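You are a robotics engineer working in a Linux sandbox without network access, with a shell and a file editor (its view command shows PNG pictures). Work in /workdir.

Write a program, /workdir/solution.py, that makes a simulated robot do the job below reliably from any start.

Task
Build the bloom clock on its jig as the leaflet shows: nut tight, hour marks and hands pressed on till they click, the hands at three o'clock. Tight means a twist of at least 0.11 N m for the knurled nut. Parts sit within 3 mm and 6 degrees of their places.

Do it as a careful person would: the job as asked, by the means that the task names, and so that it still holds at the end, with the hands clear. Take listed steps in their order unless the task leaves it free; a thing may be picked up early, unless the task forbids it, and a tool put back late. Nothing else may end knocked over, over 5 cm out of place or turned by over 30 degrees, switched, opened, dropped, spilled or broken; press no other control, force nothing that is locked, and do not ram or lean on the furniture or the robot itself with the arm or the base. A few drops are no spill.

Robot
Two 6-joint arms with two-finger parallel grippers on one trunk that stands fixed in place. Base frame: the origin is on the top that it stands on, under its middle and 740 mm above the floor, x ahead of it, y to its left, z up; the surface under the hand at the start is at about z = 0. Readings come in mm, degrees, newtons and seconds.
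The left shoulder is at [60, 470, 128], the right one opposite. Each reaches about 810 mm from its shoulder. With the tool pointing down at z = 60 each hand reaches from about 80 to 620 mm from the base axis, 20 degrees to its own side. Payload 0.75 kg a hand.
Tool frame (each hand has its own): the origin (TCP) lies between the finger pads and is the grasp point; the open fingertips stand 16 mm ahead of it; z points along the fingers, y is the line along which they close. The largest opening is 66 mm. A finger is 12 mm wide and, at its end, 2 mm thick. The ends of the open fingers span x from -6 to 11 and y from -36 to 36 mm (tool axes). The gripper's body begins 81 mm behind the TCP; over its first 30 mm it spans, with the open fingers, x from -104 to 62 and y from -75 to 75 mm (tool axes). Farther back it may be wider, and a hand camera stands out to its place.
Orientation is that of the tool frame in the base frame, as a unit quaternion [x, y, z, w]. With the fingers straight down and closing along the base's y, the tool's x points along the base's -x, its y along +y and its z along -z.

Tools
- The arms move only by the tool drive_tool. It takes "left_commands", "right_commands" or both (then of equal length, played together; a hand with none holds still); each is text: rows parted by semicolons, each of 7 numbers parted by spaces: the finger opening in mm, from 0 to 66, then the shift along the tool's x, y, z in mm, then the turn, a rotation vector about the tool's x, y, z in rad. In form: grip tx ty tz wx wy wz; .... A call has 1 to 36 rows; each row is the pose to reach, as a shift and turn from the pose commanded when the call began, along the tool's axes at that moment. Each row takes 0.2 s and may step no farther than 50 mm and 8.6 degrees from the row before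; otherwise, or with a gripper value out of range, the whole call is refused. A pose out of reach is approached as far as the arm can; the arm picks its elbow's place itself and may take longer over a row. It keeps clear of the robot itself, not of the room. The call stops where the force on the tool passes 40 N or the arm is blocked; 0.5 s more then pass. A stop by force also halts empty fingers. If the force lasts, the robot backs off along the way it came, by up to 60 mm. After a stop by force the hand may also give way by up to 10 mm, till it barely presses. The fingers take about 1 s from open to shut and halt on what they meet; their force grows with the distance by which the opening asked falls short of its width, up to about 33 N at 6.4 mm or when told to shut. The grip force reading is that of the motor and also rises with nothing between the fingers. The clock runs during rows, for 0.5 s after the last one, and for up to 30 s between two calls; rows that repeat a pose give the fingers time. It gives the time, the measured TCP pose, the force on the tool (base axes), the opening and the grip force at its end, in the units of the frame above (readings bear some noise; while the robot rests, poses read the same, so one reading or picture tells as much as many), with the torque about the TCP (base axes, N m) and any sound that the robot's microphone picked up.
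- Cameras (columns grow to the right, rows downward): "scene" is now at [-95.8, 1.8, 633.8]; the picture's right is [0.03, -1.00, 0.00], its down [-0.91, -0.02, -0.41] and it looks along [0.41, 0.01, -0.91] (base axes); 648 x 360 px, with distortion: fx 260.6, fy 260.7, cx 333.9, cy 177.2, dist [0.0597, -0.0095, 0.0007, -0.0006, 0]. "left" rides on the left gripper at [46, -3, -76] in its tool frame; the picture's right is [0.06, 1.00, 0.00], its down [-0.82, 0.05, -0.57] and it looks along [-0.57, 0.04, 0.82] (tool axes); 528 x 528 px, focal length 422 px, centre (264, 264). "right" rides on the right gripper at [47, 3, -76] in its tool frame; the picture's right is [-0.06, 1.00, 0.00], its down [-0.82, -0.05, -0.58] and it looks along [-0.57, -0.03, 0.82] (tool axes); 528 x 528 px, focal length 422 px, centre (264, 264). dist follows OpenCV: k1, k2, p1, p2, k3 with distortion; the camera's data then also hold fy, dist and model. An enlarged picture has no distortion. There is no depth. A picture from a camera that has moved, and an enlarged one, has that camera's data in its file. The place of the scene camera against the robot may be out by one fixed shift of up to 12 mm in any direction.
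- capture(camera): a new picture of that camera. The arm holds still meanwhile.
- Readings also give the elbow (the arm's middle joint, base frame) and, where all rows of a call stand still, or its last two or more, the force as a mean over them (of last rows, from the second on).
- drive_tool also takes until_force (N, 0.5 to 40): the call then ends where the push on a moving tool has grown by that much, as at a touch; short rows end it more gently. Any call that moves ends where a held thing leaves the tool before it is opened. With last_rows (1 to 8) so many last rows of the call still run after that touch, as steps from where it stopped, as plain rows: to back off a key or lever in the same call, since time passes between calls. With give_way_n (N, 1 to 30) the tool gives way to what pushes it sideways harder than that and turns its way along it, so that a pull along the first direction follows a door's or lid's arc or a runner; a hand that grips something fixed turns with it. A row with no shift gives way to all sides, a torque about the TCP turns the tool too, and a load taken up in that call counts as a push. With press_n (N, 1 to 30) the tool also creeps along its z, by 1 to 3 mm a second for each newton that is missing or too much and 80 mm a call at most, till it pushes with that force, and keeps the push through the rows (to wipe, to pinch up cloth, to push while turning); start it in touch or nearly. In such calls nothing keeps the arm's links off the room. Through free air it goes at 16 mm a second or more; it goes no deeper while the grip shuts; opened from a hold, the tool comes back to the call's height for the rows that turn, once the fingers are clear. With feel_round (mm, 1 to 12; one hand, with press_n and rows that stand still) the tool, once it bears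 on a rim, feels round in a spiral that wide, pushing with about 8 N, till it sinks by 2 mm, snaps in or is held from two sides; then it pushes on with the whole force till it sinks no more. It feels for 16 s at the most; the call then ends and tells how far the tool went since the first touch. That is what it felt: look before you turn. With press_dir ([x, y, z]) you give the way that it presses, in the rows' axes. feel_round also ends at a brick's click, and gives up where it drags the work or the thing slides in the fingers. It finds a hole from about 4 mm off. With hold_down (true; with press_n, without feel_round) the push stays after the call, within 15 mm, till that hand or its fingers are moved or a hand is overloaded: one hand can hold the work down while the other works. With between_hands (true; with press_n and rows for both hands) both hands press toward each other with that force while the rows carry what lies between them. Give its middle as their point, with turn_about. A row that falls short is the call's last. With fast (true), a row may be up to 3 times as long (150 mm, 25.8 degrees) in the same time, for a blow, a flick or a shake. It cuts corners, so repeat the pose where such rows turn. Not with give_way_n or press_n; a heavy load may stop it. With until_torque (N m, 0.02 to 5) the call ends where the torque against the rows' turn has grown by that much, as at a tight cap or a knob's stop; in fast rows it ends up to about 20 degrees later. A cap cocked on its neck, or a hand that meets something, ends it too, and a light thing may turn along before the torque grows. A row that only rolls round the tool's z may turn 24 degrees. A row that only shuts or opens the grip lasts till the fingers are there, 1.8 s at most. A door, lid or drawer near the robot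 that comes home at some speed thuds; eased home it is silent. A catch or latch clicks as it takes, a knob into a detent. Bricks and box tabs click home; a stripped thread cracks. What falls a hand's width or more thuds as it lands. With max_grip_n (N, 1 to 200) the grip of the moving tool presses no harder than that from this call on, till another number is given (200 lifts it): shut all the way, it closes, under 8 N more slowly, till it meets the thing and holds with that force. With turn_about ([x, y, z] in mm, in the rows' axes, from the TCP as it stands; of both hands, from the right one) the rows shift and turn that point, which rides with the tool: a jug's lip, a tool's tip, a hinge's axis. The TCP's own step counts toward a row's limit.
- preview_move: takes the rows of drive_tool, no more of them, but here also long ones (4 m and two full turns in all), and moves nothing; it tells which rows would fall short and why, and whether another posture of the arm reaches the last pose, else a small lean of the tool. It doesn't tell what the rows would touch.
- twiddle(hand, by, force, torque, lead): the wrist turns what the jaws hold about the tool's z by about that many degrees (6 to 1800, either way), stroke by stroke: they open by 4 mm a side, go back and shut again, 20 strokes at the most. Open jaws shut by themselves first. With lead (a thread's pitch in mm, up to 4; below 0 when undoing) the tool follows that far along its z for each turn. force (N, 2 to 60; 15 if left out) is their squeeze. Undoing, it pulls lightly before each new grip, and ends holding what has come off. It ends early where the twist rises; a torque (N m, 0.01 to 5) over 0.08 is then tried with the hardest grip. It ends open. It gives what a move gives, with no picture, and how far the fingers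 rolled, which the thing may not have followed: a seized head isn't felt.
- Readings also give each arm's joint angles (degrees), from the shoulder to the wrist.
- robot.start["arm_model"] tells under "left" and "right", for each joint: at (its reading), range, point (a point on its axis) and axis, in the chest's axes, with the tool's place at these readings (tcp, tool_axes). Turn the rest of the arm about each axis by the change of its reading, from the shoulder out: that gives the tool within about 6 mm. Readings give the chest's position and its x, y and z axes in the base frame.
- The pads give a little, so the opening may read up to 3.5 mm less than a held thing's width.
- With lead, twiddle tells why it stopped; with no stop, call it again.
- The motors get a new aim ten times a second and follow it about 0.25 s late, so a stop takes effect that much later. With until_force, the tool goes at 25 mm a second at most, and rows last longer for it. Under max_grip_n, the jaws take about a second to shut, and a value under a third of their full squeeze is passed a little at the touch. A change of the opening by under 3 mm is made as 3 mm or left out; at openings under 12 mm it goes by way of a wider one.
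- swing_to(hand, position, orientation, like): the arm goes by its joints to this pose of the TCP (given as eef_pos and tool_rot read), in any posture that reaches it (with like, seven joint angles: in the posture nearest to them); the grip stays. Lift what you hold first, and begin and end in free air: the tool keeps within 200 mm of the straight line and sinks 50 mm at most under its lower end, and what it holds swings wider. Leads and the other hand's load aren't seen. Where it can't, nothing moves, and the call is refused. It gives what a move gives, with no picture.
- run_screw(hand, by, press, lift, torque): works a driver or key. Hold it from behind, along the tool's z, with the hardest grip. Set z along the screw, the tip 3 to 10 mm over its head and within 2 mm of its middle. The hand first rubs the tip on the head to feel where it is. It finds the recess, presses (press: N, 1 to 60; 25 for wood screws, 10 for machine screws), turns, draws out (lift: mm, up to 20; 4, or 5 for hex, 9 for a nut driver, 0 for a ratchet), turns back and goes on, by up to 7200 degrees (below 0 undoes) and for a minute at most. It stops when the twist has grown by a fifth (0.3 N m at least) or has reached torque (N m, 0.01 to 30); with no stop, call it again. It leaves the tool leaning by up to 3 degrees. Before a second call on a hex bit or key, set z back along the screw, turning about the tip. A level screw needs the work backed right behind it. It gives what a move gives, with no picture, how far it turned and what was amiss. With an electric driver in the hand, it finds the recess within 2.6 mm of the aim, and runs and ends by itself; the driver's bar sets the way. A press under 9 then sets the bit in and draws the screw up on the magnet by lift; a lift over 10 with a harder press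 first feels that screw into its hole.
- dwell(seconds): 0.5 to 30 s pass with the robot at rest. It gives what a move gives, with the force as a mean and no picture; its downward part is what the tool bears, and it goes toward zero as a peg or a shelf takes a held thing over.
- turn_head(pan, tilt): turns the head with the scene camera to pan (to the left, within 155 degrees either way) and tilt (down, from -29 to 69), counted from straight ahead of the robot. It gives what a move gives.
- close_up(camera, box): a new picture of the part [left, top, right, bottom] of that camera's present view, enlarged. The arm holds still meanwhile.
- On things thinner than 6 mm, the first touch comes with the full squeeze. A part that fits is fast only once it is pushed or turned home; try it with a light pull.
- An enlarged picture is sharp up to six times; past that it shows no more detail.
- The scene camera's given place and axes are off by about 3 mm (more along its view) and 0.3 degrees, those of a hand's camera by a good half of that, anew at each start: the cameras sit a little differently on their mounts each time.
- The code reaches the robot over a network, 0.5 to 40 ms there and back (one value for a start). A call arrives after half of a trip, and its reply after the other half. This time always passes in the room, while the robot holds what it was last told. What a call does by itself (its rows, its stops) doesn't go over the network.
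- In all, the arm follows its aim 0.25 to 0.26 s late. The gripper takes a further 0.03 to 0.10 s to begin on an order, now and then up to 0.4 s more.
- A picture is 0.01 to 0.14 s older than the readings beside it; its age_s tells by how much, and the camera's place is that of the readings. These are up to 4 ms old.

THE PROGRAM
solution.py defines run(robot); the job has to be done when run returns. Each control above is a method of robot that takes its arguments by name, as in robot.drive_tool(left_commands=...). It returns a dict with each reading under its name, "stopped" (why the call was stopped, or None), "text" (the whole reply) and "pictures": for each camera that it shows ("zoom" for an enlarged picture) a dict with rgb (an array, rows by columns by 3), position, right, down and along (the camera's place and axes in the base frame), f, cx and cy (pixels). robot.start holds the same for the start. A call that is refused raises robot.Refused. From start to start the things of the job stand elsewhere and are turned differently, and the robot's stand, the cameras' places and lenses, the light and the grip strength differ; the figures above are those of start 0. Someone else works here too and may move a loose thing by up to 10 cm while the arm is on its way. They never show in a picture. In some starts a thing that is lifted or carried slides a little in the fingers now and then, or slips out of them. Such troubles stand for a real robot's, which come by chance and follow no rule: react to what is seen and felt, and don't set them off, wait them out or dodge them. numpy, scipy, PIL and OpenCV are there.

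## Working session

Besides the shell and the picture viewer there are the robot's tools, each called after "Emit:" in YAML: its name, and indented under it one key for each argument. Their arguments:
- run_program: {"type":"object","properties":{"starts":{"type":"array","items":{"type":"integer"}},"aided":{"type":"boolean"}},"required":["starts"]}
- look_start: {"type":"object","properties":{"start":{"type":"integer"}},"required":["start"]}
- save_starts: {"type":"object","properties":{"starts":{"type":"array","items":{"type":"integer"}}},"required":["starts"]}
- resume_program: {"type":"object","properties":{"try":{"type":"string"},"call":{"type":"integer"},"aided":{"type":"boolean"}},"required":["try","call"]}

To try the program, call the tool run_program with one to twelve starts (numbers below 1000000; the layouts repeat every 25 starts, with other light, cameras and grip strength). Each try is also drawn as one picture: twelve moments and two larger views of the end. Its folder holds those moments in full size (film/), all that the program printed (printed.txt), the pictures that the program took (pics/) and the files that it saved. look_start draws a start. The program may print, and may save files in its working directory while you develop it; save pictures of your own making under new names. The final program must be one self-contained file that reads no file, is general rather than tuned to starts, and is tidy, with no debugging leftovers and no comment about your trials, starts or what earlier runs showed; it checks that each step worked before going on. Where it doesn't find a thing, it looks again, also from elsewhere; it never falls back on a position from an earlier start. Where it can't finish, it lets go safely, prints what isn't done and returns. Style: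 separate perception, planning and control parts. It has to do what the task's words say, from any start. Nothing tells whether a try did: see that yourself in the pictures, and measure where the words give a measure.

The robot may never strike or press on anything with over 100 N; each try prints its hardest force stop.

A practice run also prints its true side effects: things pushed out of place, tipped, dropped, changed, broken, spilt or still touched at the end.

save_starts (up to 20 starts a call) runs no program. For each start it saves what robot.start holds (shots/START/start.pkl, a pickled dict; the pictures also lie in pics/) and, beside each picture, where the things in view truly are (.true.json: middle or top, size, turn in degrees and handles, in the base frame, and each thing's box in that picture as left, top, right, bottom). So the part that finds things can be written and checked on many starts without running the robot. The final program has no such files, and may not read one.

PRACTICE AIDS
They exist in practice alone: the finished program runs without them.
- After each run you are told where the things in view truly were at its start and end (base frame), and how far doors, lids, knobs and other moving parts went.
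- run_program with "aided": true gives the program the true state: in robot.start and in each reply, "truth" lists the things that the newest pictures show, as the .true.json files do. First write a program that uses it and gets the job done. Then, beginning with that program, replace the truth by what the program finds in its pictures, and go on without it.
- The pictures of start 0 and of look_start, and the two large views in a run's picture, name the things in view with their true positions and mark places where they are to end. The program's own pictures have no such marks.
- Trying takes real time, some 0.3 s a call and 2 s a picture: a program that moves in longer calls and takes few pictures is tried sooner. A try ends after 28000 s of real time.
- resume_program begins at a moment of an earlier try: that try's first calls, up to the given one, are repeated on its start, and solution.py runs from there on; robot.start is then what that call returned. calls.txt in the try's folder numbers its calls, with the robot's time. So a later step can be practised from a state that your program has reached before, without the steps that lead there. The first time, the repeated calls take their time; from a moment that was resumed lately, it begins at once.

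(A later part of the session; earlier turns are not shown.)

```bash
cd /workdir; for d in runs/044*; do echo "--- $d"; grep "DROP\|TROUBLE\|FAILED\|square\|Error\|checkpoint" $d/trace.txt | grep -v "test drop" | sed 's/why=//; s/== checkpoint \(.*\) call.*/OK/; s/^ *\([0-9]*\) t=[0-9]* /\1 /; s/TROUBLE //' | cut -c1-90 | tr '\n' '|' | sed 's/\(OK|\)\+/OK|/g' ; echo; done
```

```text
--- runs/044_start14
OK|7 DROP at=[353.75 -50.7  139.29] step=movement|OK|69 square yaw=-7.82|73 square yaw=0.02|96 square yaw=-1.31|97 square yaw=6.69|103 square yaw=0.51|118 square yaw=-0.71|OK|126 DROP at=[292.5  -41.43 103.74] step=large mark 1|OK|201 DROP at=[ 347.08 -168.39  147.5 ] step=small mark 2|OK|245 DROP at=[299.33  -7.79 176.98] step=small mark 5|OK|265 DROP at=[300.    -9.26 105.66] step=small mark 6|OK|286 DROP at=[ 305.28 -166.78  133.31] step=small mark 7|OK|330 DROP at=[ 304.31 -217.83  157.21] step=hour hand|353 no hour hand can be taken|374 no hour hand can be taken|397 no hour hand can be taken|398 FAILED|OK|
--- runs/044_start15
OK|7 DROP at=[ 253.26 -233.68  153.01] step=movement|OK|49 DROP at=[286.36 -88.04 143.97] step=nut|71 no nut can be taken|92 no nut can be taken|110 the nut does not lie in its place|111 FAILED|113 the nut is not to be seen on its thread|115 the nut is not to be seen on its thread|117 the nut is not to be seen on its thread|119 the nut is not to be seen on its thread|120 FAILED|121 square yaw=0.2|123 the nut is not to be seen on its thread|124 square yaw=0.19|126 the nut is not to be seen on its thread|127 square yaw=0.2|129 the nut is not to be seen on its thread|130 square yaw=0.2|132 the nut is not to be seen on its thread|133 FAILED|OK|141 DROP at=[ 397.75 -279.57  134.94] step=large mark 1|OK|183 the large mark is no longer where it was|190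 DROP at=[405.39 -63.4  145.75] step=large mark 4|OK|245 DROP at=[ 283.55 -156.65  212.81] step=small mark 3|249 there is no free way|OK|266 DROP at=[ 432.53 -221.04  177.31] step=small mark 4|OK|304 there is no free way|306 there is no free way|308 there is no free way|310 there is no free way|311 FAILED|313 there is no free way|315 there is no free way|317 there is no free way|319 there is no free way|320 FAILED|OK|342 DROP at=[330.14 -86.21 149.31] step=minute hand|366 no minute hand can be taken|391 no minute hand can be taken|418 no minute hand can be taken|419 FAILED|OK|
--- runs/044_start16
OK|7 DROP at=[324.87 -51.97 124.31] step=movement|OK|28 DROP at=[ 378.02 -186.72  146.41] step=washer|54 no washer can be taken|79 no washer can be taken|104 no washer can be taken|105 FAILED|OK|119 the nut is not between the fingers|126 DROP at=[ 265.27 -175.61  173.99] step=nut|OK|152 square yaw=7.81|156 square yaw=-0.23|172 square yaw=-0.12|173 square yaw=-8.12|179 square yaw=0.22|207 square yaw=0.03|OK|228 DROP at=[296.85 -92.63 137.69] step=large mark 2|OK|281 there is no free way|294 there is no free way|296 there is no free way|298 there is no free way|299 FAILED|OK|352 DROP at=[ 325.32 -104.85  155.54] step=small mark 5|OK|420 DROP at=[396.65 -97.71 162.63] step=small mark 8|438 no small mark can be taken|455 no small mark can be taken|472 no small mark can be taken|473 FAILED|OK|497 DROP at=[286.31 -48.78 148.45] step=minute hand|OK|
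--- runs/044_start17
OK|62 square yaw=-0.47|72 square yaw=-0.31|OK|116 DROP at=[389.45 -12.61 156.2 ] step=large mark 4|OK|170 DROP at=[259.52 -79.78 124.29] step=small mark 2|OK|261 there is no free way|262 there is no free way|263 there is no free way|270 DROP at=[ 167.86 -107.69  131.24] step=small mark 8|272 FAILED|279 DROP at=[251.48 -69.95 136.75] step=hour hand|OK|302 DROP at=[ 348.76 -244.73  114.23] step=minute hand|OK|
--- runs/044_start18
OK|18 DROP at=[ 401.48 -357.1   134.05] step=washer|48 no washer can be taken|77 no washer can be taken|106 no washer can be taken|107 FAILED|OK|122 DROP at=[359.24 -45.28 124.64] step=nut|OK|148 square yaw=-8.01|152 square yaw=0.28|174 square yaw=0.18|175 square yaw=8.18|181 square yaw=-0.48|193 square yaw=0.39|OK|250 DROP at=[ 402.33 -109.55  125.33] step=small mark 1|OK|274 DROP at=[ 365.14 -175.82  136.65] step=small mark 2|OK|319 DROP at=[ 380.5  -273.12  144.97] step=small mark 5|OK|406 DROP at=[ 338.5  -114.82  132.06] step=hour hand|435 no hour hand can be taken|462 no hour hand can be taken|489 no hour hand can be taken|490 FAILED|OK|
--- runs/044_start19
OK|10 DROP at=[308.75 -41.86 136.62] step=movement|18 there is no free way|OK|31 DROP at=[ 360.51 -357.06  131.52] step=washer|OK|61 DROP at=[320.04 -45.71 128.1 ] step=nut|OK|87 square yaw=0.87|101 square yaw=0.63|OK|122 DROP at=[ 386.22 -248.3   135.11] step=large mark 2|OK|245 DROP at=[279.84  15.17 105.97] step=small mark 7|OK|273 DROP at=[271.47 -31.91 134.6 ] step=small mark 8|OK|293 DROP at=[ 373.31 -274.77  129.92] step=hour hand|314 no hour hand can be taken|333 no hour hand can be taken|352 no hour hand can be taken|353 FAILED|359 DROP at=[303.61 -42.15 126.49] step=minute hand|381 no minute hand can be taken|402 no minute hand can be taken|423 no minute hand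 can be taken|424 FAILED|OK|
```

```bash
cd /workdir; ls; wc -l src/*; cat build.sh final.sh
```

```text
__pycache__
build.sh
ckpt
exp
final.sh
pics
runs
sheet.py
shots
solution.py
src
start0
sub.py
tmp
tr.sh
why.sh
    17 src/a_head.py
    88 src/b_dims.py
   182 src/c_geometry.py
   196 src/d_view.py
   122 src/d_zedges.py
    99 src/e_face.py
   150 src/f_survey.py
   197 src/g_close.py
    72 src/j_calibration.py
   162 src/k_bench.py
   179 src/l_plan.py
   162 src/l_transfer.py
    44 src/l_zface.py
   222 src/m_arm.py
    57 src/n_cameras.py
   136 src/p_rig.py
   260 src/q_hand.py
    92 src/r_pair.py
   316 src/s_job.py
    37 src/t_run.py
  2790 total
#!/bin/bash
# build.sh [extra.py]: src/*.py (+ an experiment) -> solution.py
cd /workdir; cat src/*.py $@ > solution.py; python3 -m py_compile solution.py
#!/bin/bash
# the final file: src without the development lines
cat src/*.py | grep -v '^ *\(trace(\|LOG\|shares = \[round\|shares.append\|checkpoint(\)' > solution.py; python3 -m py_compile solution.py
```

```bash
cd /workdir; cat src/a_head.py src/b_dims.py src/k_bench.py src/l_plan.py
```

```text
"""Builds the bloom clock on its jig.

Lengths are in mm, angles in degrees, forces in N. Poses are 4 x 4 matrices in the base frame.
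The parts of this file: dimensions, geometry, perception, calibration, planning, control, the job.
"""
from collections import namedtuple
from contextlib import suppress
from functools import lru_cache, partial
from heapq import heapify, heappop, heappush
from itertools import product

import cv2
import numpy as np
from scipy.optimize import least_squares
from scipy.spatial import ConvexHull
from scipy.spatial.transform import Rotation

# ======================================================================================
# Dimensions of the robot and of the kit
# ======================================================================================

SHOULDER = {"left": np.array([60.0, 470.0, 128.0]), "right": np.array([60.0, -470.0, 128.0])}
JOINT_SENSE = {"left": np.array([-1, 1, 1, -1, 1, -1]), "right": np.ones(6)}
UPPER_ARM = np.array([59.55, 0.0, 300.0])
FOREARM = 300.0
WRIST_TO_TCP = 200.0
# The ranges in which the joints are used; the elbow and the wrist always stay bent.
JOINT_LOW = np.array([-120, -90, 38, -110, 20, -172])
JOINT_HIGH = np.array([150, 66, 168, 110, 120, 172])
# The back of the right elbow has to stay on this side of the wall.
ELBOW_LEAST_Y = -542.0
WIDE_OPEN = 66.0
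CAMERA_PLACE = {"left": np.array([46.44, -2.77, -76.1]), "right": np.array([46.44, 2.77, -76.1])}
FINGERTIP_Z = 16.0
FINGERTIPS, FINGER_CORNER = np.array([3.45, 0.0, FINGERTIP_Z]), np.array([-1.4, 0.0, FINGERTIP_Z])
# Sections of a finger: height over its end, least and most x, inner and outer y beyond half the opening.
FINGER = np.array([[0, -1.6, 8.5, -0.2, 1.2], [70, -28, 27, 7, 30], [92, -20, 20, 7, 30]])
# The rest of a hand as boxes in its tool frame: rail, camera, bracket, wrist.
HAND_BOXES = [((-42, -78, -105), (30, 78, -74)), ((20, -14, -102), (62, 14, -74)),
              ((-106, -31, -148), (-30, 31, -92)), ((-45, -33, -235), (35, 33, -100))]
LINK_RADIUS = 40.0

# The part of the table on which the kit may lie.
BENCH_LOW, BENCH_HIGH = np.array([-10.0, -660.0]), np.array([680.0, 350.0])
LEAFLET_HALF_WIDTH, LEAFLET_HEIGHT, LEAFLET_LEAN = 215.0, 270.0, 33.0
BOARD_HALF, BOARD_TOP = (57.0, 92.5), 12.0
BOARD_POST = np.array([0.0, -74.5, 0.0])

# The jig's frame lies on the table under its middle, with x toward twelve o'clock.
JIG_RADIUS, JIG_TOP = 95.0, 12.0
JIG_SCREWS = np.array([[0, 62.1, 13.0], [0, -62.1, 13.0]])
POST_CIRCLE, POST_RADIUS, POST_TOP = 84.0, 5.0, 58.8
# The jig is screwed to the bench. In its frame: the wall, and the next work place with the corner of its leaflet.
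WALL_Y, NEIGHBOUR_Y, NEIGHBOUR_LEAFLET = -541.0, 400.0, np.array([165.0, 455.0, 0.0])
NEST_OUTER, NEST_INNER, NEST_GAP, NEST_FLOOR, NEST_TOP = 33.9, 28.75, 14.2, 40.0, 48.5

FACE_RADIUS = 90.0
FACE_THICKNESS = 6.0
FACE_REST_RADIUS, FACE_REST_TOP = 48.0, 45.0
# The face's frame lies in its painted side, with x toward twelve o'clock.
HOUR_HOLES = np.array([[74 * np.cos(hour * np.pi / 6), -74 * np.sin(hour * np.pi / 6), 0] for hour in range(12)])
RING_RADII = {"large mark": (4.4, 6.0), "small mark": (2.9, 4.5)}
HOUR_SIZE = ["small mark" if hour % 3 else "large mark" for hour in range(12)]

# How pink the painting is near the rim, every half hour from twelve on, as on the leaflet.
PINKNESS = np.array([0, 0, 1, 1, 1, 1, 1, 8, 3, 3, 7, 9, 7, 0, 1, 0, 2, 4, 6, 3, 0, 1, 0, 0])

# A part's frame lies in the middle of its foot, with z up its axis; a clock hand points along x.
Part = namedtuple("Part", "kind frame")
# The round pieces of each part, as (radius, height) of their edges from the foot up.
PIECES = {
    "small mark": [[(1.7, 0), (2.7, 1), (2.7, 5)], [(6.5, 5), (6.5, 12.8), (5.3, 14)]],
    "large mark": [[(3.2, 0), (4.2, 1), (4.2, 5)], [(9.5, 5), (9.5, 12.8), (8.3, 14)]],
    "washer": [[(12.7, 0), (13, 0.3), (13, 2.7), (12.7, 3)]],
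    "nut": [[(11, 0), (11, 8.5), (10.5, 9)]],
    "hour hand": [[(6.97, 0), (6.97, 7.55), (6.53, 8)]],
    "minute hand": [[(6.97, 0), (6.97, 7.55), (6.53, 8)]],
    "movement": [[(4, 16), (4, 32.7), (3, 34.7)], [(2.5, 34.7), (2.5, 42.6), (1.9, 43.3)], [(1.5, 43.3), (1.5, 49.3), (0.9, 50)]],
}
BORE = {"washer": 4.45, "nut": 4.33, "hour hand": 2.69, "minute hand": 1.67}
BLADE_LENGTH = {"hour hand": 47.0, "minute hand": 66.0}
BLADE_HALF_WIDTH = {"hour hand": 5.45, "minute hand": 4.0}
MARKS = ("small mark", "large mark")
ROUND = (*MARKS, "washer", "nut")
PRESSED = (*MARKS, *BLADE_LENGTH)
# Where a part is gripped: its width there, the height of that piece's middle, how far down the fingertips
# may reach, and the squeeze.
Grip = namedtuple("Grip", "width middle lowest squeeze")
GRIPS = {"small mark": Grip(13, 9.5, 6.8, 200), "large mark": Grip(19, 9.5, 6.8, 200), "washer": Grip(26, 1.5, 0.7, 6),
         "nut": Grip(22, 4.5, 2.2, 200), "hour hand": Grip(14, 4, 2.6, 200), "minute hand": Grip(14, 4, 2.6, 200),
         "movement": Grip(8, 25, 20, 200)}
CASE_HALF, CASE_TOP = 28.0, 16.0
MARK_PIN = 5.0
# The heights over its seat at which a part meets something that it has to slip into or onto, and how true it must be there.
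GATES = {"small mark": [(5.0, 0.35)], "large mark": [(5.0, 0.35)], "movement": [(8.5, 0.35)], "washer": [(34.0, 1.0), (18.7, 0.4)],
         "nut": [(25.0, 1.0), (9.7, 0.4)], "hour hand": [(15.0, 0.6), (8.3, 0.3)], "minute hand": [(7.0, 0.3)]}
# How high over its seat a part comes to rest before it is pressed or screwed on.
LOOSE_HEIGHT = {"small mark": 1.0, "large mark": 1.0, "movement": 0.0, "washer": 0.0, "nut": 6.1, "hour hand": 1.0, "minute hand": 1.0}
# The heights of the seats over the movement's foot.
SEAT_HEIGHT = {"washer": 16.0, "nut": 25.0, "hour hand": 35.0, "minute hand": 43.3}
FACE_HEIGHT = NEST_FLOOR + 25.0
NUT_TWIST, THREAD_PITCH = 0.22, 1.0
WASHER_REST = 21.0




# ======================================================================================
# Planning: what stands where, and how near an arm comes to it
# ======================================================================================

class Solid:
    """A convex obstacle: all that lies behind some planes and, given a radius, within that of its frame's z."""

    def __init__(self, frame, planes, radius=None, margin=0.0):
        self.back, self.planes, self.radius, self.margin = inverse(frame), np.array(planes, float), radius, margin

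    @classmethod
    def box(cls, frame, low, high, margin=0.0):
        return cls(frame, np.c_[np.r_[-np.eye(3), np.eye(3)], np.r_[np.negative(low), high]], None, margin)

    @classmethod
    def drum(cls, frame, radius, bottom, top, margin=0.0):
        return cls(frame, [[0, 0, -1, -bottom], [0, 0, 1, top]], radius, margin)

    def distance(self, points):
        local = apply(self.back, points)
        beyond = local @ self.planes[:, :3].T - self.planes[:, 3]
        if self.radius is not None:
            beyond = np.c_[beyond, np.hypot(local[:, 0], local[:, 1]) - self.radius]
        return np.sqrt((np.maximum(beyond, 0) ** 2).sum(1)) + np.minimum(beyond.max(1), 0) - self.margin


def part_solids(part, margin=0.0):
    solids = [Solid.drum(part.frame, max(radius for radius, _ in piece), piece[0][1], piece[-1][1], margin) for piece in PIECES[part.kind]]
    if part.kind == "movement":
        solids.append(Solid.box(part.frame, (-CASE_HALF, -CASE_HALF, 0), (CASE_HALF, CASE_HALF, CASE_TOP), margin))
    if part.kind in BLADE_LENGTH:
        solids.append(Solid.box(part.frame, (0, -5, 0), (BLADE_LENGTH[part.kind], 5, 1.5), margin))
    return solids


def box_skin(low, high, step):
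    """Points on the surface of a box."""
    lines = [np.linspace(a, b, int((b - a) / step) + 2) for a, b in zip(low, high)]
    points = np.array(list(product(*lines)))
    return points[np.any((points == low) | (points == high), axis=1)]


@lru_cache(maxsize=None)
def hand_balls(opening):
    """Balls (x, y, z, radius) that stand for a hand; the radii also allow for errors in its turn."""
    balls = [np.c_[skin, np.full(len(skin), 5.0)] for skin in (box_skin(*box, 15) for box in HAND_BOXES)]
    for height in (0, 3, 6, 10, 15, 21, 28, 36, 44, 52, 61, 70, 80, 92):
        least, most, inner, outer = (np.interp(height, FINGER[:, 0], column) for column in FINGER.T[1:])
        section = np.unique(box_skin((least, inner, 0), (most, outer, 0), 5 + height / 8), axis=0)
        for side in (-1, 1):
            balls.append(np.c_[section[:, 0], side * (section[:, 1] + opening / 2),
                               np.tile([FINGERTIP_Z - height, 0.05 * height], (len(section), 1))])
    return np.concatenate(balls)


def part_balls(part):
    """Balls that stand for a part that is carried."""
    points = [circle(radius, height, 8) for piece in PIECES[part.kind] for radius, height in piece]
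    if part.kind == "movement":
        points.append(box_skin((-CASE_HALF, -CASE_HALF, 0), (CASE_HALF, CASE_HALF, CASE_TOP), 9))
    if part.kind in BLADE_LENGTH:
        points.append(box_skin((0, -4, 0), (BLADE_LENGTH[part.kind], 4, 1), 6))
    points = apply(part.frame, np.concatenate(points))
    return np.c_[points, np.zeros(len(points))]


class Bench:
    """What is known of the table and the things on it."""

    def __init__(self):
        self.leaflet = self.jig = self.board = self.face = self.face_rest = None
        self.loose = []
        self.examined = []
        self.fitted = []

    def replace(self, old, new):
        """Puts a closer measure of a loose part, or nothing, in the place of an older one."""
        self.loose = [part for part in self.loose if part is not old and (new is None or not same_part(part, new))]
        if new is not None:
            self.loose.append(new)
            self.examined.append(new)

    def is_examined(self, part):
        return any(part is other for other in self.examined)

    def on_board(self, point, inset=0.0):
        return self.board is not None and np.all(np.abs(apply(inverse(self.board), point)[:2]) < np.subtract(BOARD_HALF, inset))

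    def on_face(self, point, inset=0.0):
        return self.face is not None and flat_distance(point, self.face[:3, 3]) < FACE_RADIUS - inset

    def on_jig(self, point, inset=0.0):
        return self.jig is not None and flat_distance(point, self.jig[:3, 3]) < JIG_RADIUS - inset

    def on_nest(self, point, inset=0.0):
        return self.jig is not None and np.all(np.abs(apply(inverse(self.jig), point)[:2]) < NEST_OUTER - inset)

    def foot_under(self, view, pixel, rise):
        """The foot of a thing of which a pixel shows a point this high, on the first top that can bear it."""
        tops = [(NEST_FLOOR + CASE_TOP * bool(self.fitted), self.on_nest), (BOARD_TOP, self.on_board), (JIG_TOP, self.on_jig)]
        if self.face is not None:
            tops.insert(0, (self.face[2, 3], self.on_face))
        for height, bears in tops:
            if bears(view.on_plane(pixel, height + rise), 3):
                return view.on_plane(pixel, height + rise) - rise * UP
        return view.on_plane(pixel, rise) - rise * UP

    def may_lie_at(self, point):
        """Whether a loose part may lie here, in the open part of this work place."""
        return min(solid.distance(point[None] + 12 * UP)[0] + solid.margin for solid in self.room()) > 0

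    def room(self):
        """The robot's own feet, the bounds of the work place and the leaflet."""
        solids = [Solid.drum(pose(), 45, 0, 700, 10)]
        solids += [Solid.drum(pose(shoulder * [1, 1, 0]), radius, 0, top, 5) for shoulder in SHOULDER.values()
                   for radius, top in ((103, 20), (80, 165))]
        if self.jig is not None:
            solids += [Solid(self.jig, [[0, 1, 0, WALL_Y]], margin=10), Solid(self.jig, [[0, -1, 0, -NEIGHBOUR_Y], [0, 0, 1, 25]], margin=5),
                       Solid(self.jig @ pose(NEIGHBOUR_LEAFLET), [[*rot_y(25) @ [-1, 0, 0], 0], [0, -1, 0, 0]], margin=5)]
        if self.leaflet is not None:
            solids.append(Solid(self.leaflet, [[*rot_y(LEAFLET_LEAN) @ [-1, 0, 0], 0], [0, 0, 1, LEAFLET_HEIGHT],
                                               [0, 1, 0, LEAFLET_HALF_WIDTH + 8], [0, -1, 0, LEAFLET_HALF_WIDTH + 8]], margin=5))
        return solids

    def solids(self, without=(), face=True):
        """All obstacles but some parts."""
        return self.things(without, face) + [Solid(pose(), [[0, 0, 1, 0]])]

    def things(self, without=(), face=True):
        """The same but for the table."""
        solids = self.room()
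        if self.jig is not None:
            solids += [Solid.drum(self.jig, JIG_RADIUS, 0, JIG_TOP),
                       Solid.box(self.jig, (-NEST_OUTER, -NEST_OUTER, 0), (NEST_OUTER, NEST_OUTER, NEST_TOP))]
            solids += [Solid.drum(self.jig @ pose(place), POST_RADIUS, 0, POST_TOP) for place in circle(POST_CIRCLE, 0, 6)]
        if self.board is not None:
            solids += [Solid.box(self.board, (-BOARD_HALF[0], -BOARD_HALF[1], 0), (*BOARD_HALF, BOARD_TOP)),
                       Solid.drum(self.board @ pose(BOARD_POST), 6, 0, WASHER_REST)]
        if self.face_rest is not None:
            solids.append(Solid.drum(self.face_rest, FACE_REST_RADIUS, 0, FACE_REST_TOP))
        if self.face is not None and face:
            solids.append(Solid.drum(self.face, FACE_RADIUS, -FACE_THICKNESS, 0))
        for parts, margin in ((self.loose, 1.5), (self.fitted, 0.0)):
            solids += [solid for part in parts if not any(part is other for other in without) for solid in part_solids(part, margin)]
        return solids


def clearance(solids, base, joints, opening, held=None, enough=30.0):
    """How near an arm comes to obstacles, counted up to what is enough; `held` is a part in its tool frame."""
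    elbow, wrist, tool = arm_chain(base, joints)
    balls = hand_balls(round(opening))
    if held is not None:
        balls = np.concatenate([balls, part_balls(held)])
    points = np.concatenate([apply(tool, balls[:, :3]), np.linspace(elbow, wrist, 8)])
    radii = np.r_[balls[:, 3], np.full(8, LINK_RADIUS)]
    # Only what comes near a few large balls round the hand has to be looked at closely.
    coarse = np.concatenate([apply(tool, [[0, 0, 0], [-15, 0, -110]]), np.linspace(elbow, wrist, 4)])
    sizes = np.array([100, 130, 90, 90, 90, 90])
    return min([enough] + [(solid.distance(points) - radii).min() for solid in solids
                           if (solid.distance(coarse) - sizes).min() < enough])


# ======================================================================================
# Planning: postures, ways and looks
# ======================================================================================

# About where a hand's camera is in the tool frame, and the way from there to the fingertips.
EYE = np.mean(list(CAMERA_PLACE.values()), 0)
SIGHT = unit(np.array([-43.0, 0.0, 89.0]))


def elbow_room(base, joints):
    """How much farther the back of the elbow may go toward the wall."""
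    return apply(base, rot_z(joints[0]) @ rot_y(joints[1]) @ (UPPER_ARM * UP))[1] - ELBOW_LEAST_Y


def posture(base, tool):
    """Joint angles for a tool pose, if they lie within the ranges that are used."""
    joints = joints_for(base, tool)
    usable = joints is not None and np.all((joints > JOINT_LOW) & (joints < JOINT_HIGH)) and elbow_room(base, joints) > 0
    return joints if usable else None


def strain(joints):
    """How awkward a posture is."""
    return max(0, 75 - joints[2]) / 8 + (joints[3] / 60) ** 2 + max(0, 45 - joints[4]) / 12 + (joints[5] / 110) ** 2


def by_cost(options, extra):
    """Of (cost, option) pairs, those that are possible, in the order of their cost once extra(option) is added."""
    queue = [(cost, index, False, option) for index, (cost, option) in enumerate(options)]
    heapify(queue)
    while queue and queue[0][0] < np.inf:
        cost, index, whole, option = heappop(queue)
        if whole:
            yield cost, option
        else:
            heappush(queue, (cost + extra(option), index, True, option))


def cheapest(options):
    return next(options, (np.inf, None))


def park_posture(base):
    """Where an arm waits, out of the scene camera's way."""
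    return posture(base, pose(base[:3, 3] * [1, 0.8, 0] + [240, 0, 300], TOOL_DOWN))


def raised(base, joints, height):
    """A posture lifted till the TCP is at least this high, and drawn in or out as far as that needs."""
    tool = tool_pose(base, joints)
    inward = -rot_z(joints[0])[:, 0]
    for pull in sorted(range(-200, 200, 20), key=abs):
        result = posture(base, shifted(tool, max(0, height - tool[2, 3]) * UP + pull * inward))
        if result is not None:
            return result
    return joints


def leg_size(base, start, end):
    """How far the TCP goes and how far the tool turns between two postures, at the quickest rate on the way."""
    tools = [tool_pose(base, joints) for joints in np.linspace(start, end, 5)]
    steps = [inverse(before) @ after for before, after in zip(tools, tools[1:])]
    return (4 * max(np.linalg.norm(step[:3, 3]) for step in steps),
            4 * max(np.linalg.norm(turn_vector(step[:3, :3])) for step in steps))


def gentle_shares(strides):
    """The share of a way that is done after each row, if it is so many full strides long and begins and ends gently."""
    count = int(strides) + 3
    paces = np.minimum(np.minimum(np.arange(count) + 1, count - np.arange(count)), 3)
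    return np.cumsum(paces) / paces.sum()


def plan_slide(base, start, goal, stride):
    """Postures, one for each row, that take the tool straight from one pose to another."""
    step = inverse(start) @ goal
    strides = max(np.linalg.norm(step[:3, 3]) / stride, np.linalg.norm(turn_vector(step[:3, :3])) / 5)
    postures = [joints_for(base, blend(start, goal, share)) for share in gentle_shares(strides)]
    if any(joints is None for joints in postures):
        raise Trouble("a pose is out of reach")
    return postures


def fewest_joints(rates, miss, enough):
    """A change of one or two of the finer joints that makes up for a miss, given how each joint moves the point."""
    best = (np.inf, None)
    for chosen in ([], [0], [4], [3], [0, 4], [3, 4], [0, 3]):
        change = np.zeros(6)
        if chosen:
            change[chosen] = np.linalg.lstsq(rates[chosen].T, miss, rcond=None)[0]
        left = np.linalg.norm(miss - change @ rates)
        effort = np.abs(change) @ np.linalg.norm(rates, axis=1) / max(np.linalg.norm(miss), 1e-3)
        best = min(best, (100 * max(0, left - enough) + len(chosen) + effort + 0.4 * (3 in chosen), change), key=lambda pair: pair[0])
    return best[1]


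def plan_way(solids, base, start, goal, opening, held=None, keep=25.0):
    """Postures between which an arm can go straight, as low as it keeps clear. The ends may lie nearer to things."""
    ends = [(tool_pose(base, joints)[:3, 3], clearance(solids, base, joints, opening, held, keep)) for joints in (start, goal)]
    least_room = min(elbow_room(base, start), 0) - 3

    def free(before, after, growth):
        length, turn = leg_size(base, before, after)
        for joints in np.linspace(before, after, int(length / 15 + turn / 8) + 2):
            place = tool_pose(base, joints)[:3, 3]
            need = min(keep, *(gap - 1 + growth * np.linalg.norm(place - end) for end, gap in ends))
            if elbow_room(base, joints) < least_room or clearance(solids, base, joints, opening, held, keep) < need:
                return False
        return True

    def drawn_back(joints, distance):
        result = posture(base, backed(tool_pose(base, joints), distance))
        return joints if result is None else result

    for growth, (first, last) in product((0.15, 0.03), product((0, 45), repeat=2)):
        out, back = drawn_back(start, first), drawn_back(goal, last)
        for middle, height in product(([], [park_posture(base)]), (0, 60, 100, 130, 170, 230, 300)):
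            way = [start, out, raised(base, out, height), *middle, raised(base, back, height), back, goal]
            way = way[:1] + [after for before, after in zip(way, way[1:]) if np.abs(after - before).max() > 1e-3]
            if all(free(before, after, growth) for before, after in zip(way, way[1:])):
                return way[1:]
    raise Trouble("there is no free way")


def looking(target, distance, turn):
    """The tool pose with this turn whose camera has a point in line with the fingertips."""
    return pose(target - turn @ (EYE + distance * SIGHT), turn)


def in_sight(solids, eye, point, radius):
    """Whether a ball round a point can be seen, but for what is right next to it."""
    span = np.linalg.norm(eye - point)
    steps = np.arange(2 * radius + 6, span, 4.0)
    line = point + steps[:, None] * (eye - point) / span
    return all(np.all(solid.distance(line) > radius * (1 - steps / span)) for solid in solids)


def merged(bench, found, eye):
    """The loose parts, from those found in a new picture and those known before."""
    solids, parts = bench.solids(bench.loose), list(found)
    for old in bench.loose:
        near = [new for new in parts if same_part(new, old)]
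        hidden = not in_sight(solids, eye, middle_of(old) + 3 * UP, 0) or not in_sight(solids, eye + [0, 0, -40], middle_of(old), 0)
        if near and bench.is_examined(old) or hidden:
            parts = [new for new in parts if not any(new is other for other in near)] + [old]
    return parts


def plan_looks(solids, base, target, distance, opening, avoid=(), best_pitch=0):
    """Tool poses, with their costs, from which the hand's camera sees a point, from other sides than those to be avoided."""
    def hindrance(tool):
        free = in_sight(solids, apply(tool, EYE), target, 8) and clearance(solids, base, posture(base, tool), opening) > 15
        return 0 if free else np.inf

    options = []
    for yaw, pitch in product(range(-165, 181, 15), (0, -15, 15, -30, 30)):
        tool = looking(target, distance, tool_turn(yaw, pitch))
        joints = posture(base, tool)
        if joints is not None and all(angle_between(tool[:3, :3] @ SIGHT, sight) > 20 for sight in avoid):
            options.append((strain(joints) + abs(pitch - best_pitch) / 20, tool))
    return by_cost(options, hindrance)


def plan_face_looks(solids, base, face, count, keep):
    """Postures from which a hand's camera sees the face, as unlike each other as may be; an easy one comes first."""
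    options, outward = [], heading(face[:3, 3] - base[:3, 3])
    for distance, bearing, slant, roll in product((230, 330, 450, 600), (-50, -20, 0, 20, 50), (10, 30, 45, 57), (-100, -45, 0, 45, 100)):
        turn = tool_turn(outward + bearing + roll)
        turn = swing_onto(turn @ SIGHT, rot_z(outward + bearing) @ rot_y(-slant) @ -UP) @ turn
        joints = posture(base, looking(face[:3, 3], distance, turn))
        if joints is not None and joints[1] > -25 and clearance(solids, base, joints, WIDE_OPEN, None, keep + 1) > keep:
            options.append((strain(joints) + abs(distance - 330) / 50 + slant / 30, joints))
    chosen = [joints for _, joints in sorted(options, key=lambda option: option[0])[:1]]
    while 0 < len(chosen) < min(count, len(options)):
        chosen.append(max((joints for _, joints in options),
                          key=lambda joints: min(np.linalg.norm((joints - other) * [2, 2, 2, 1, 1.5, 0.6]) for other in chosen)))
    return chosen[:1] + sorted(chosen[1:], key=lambda joints: joints[5])
```

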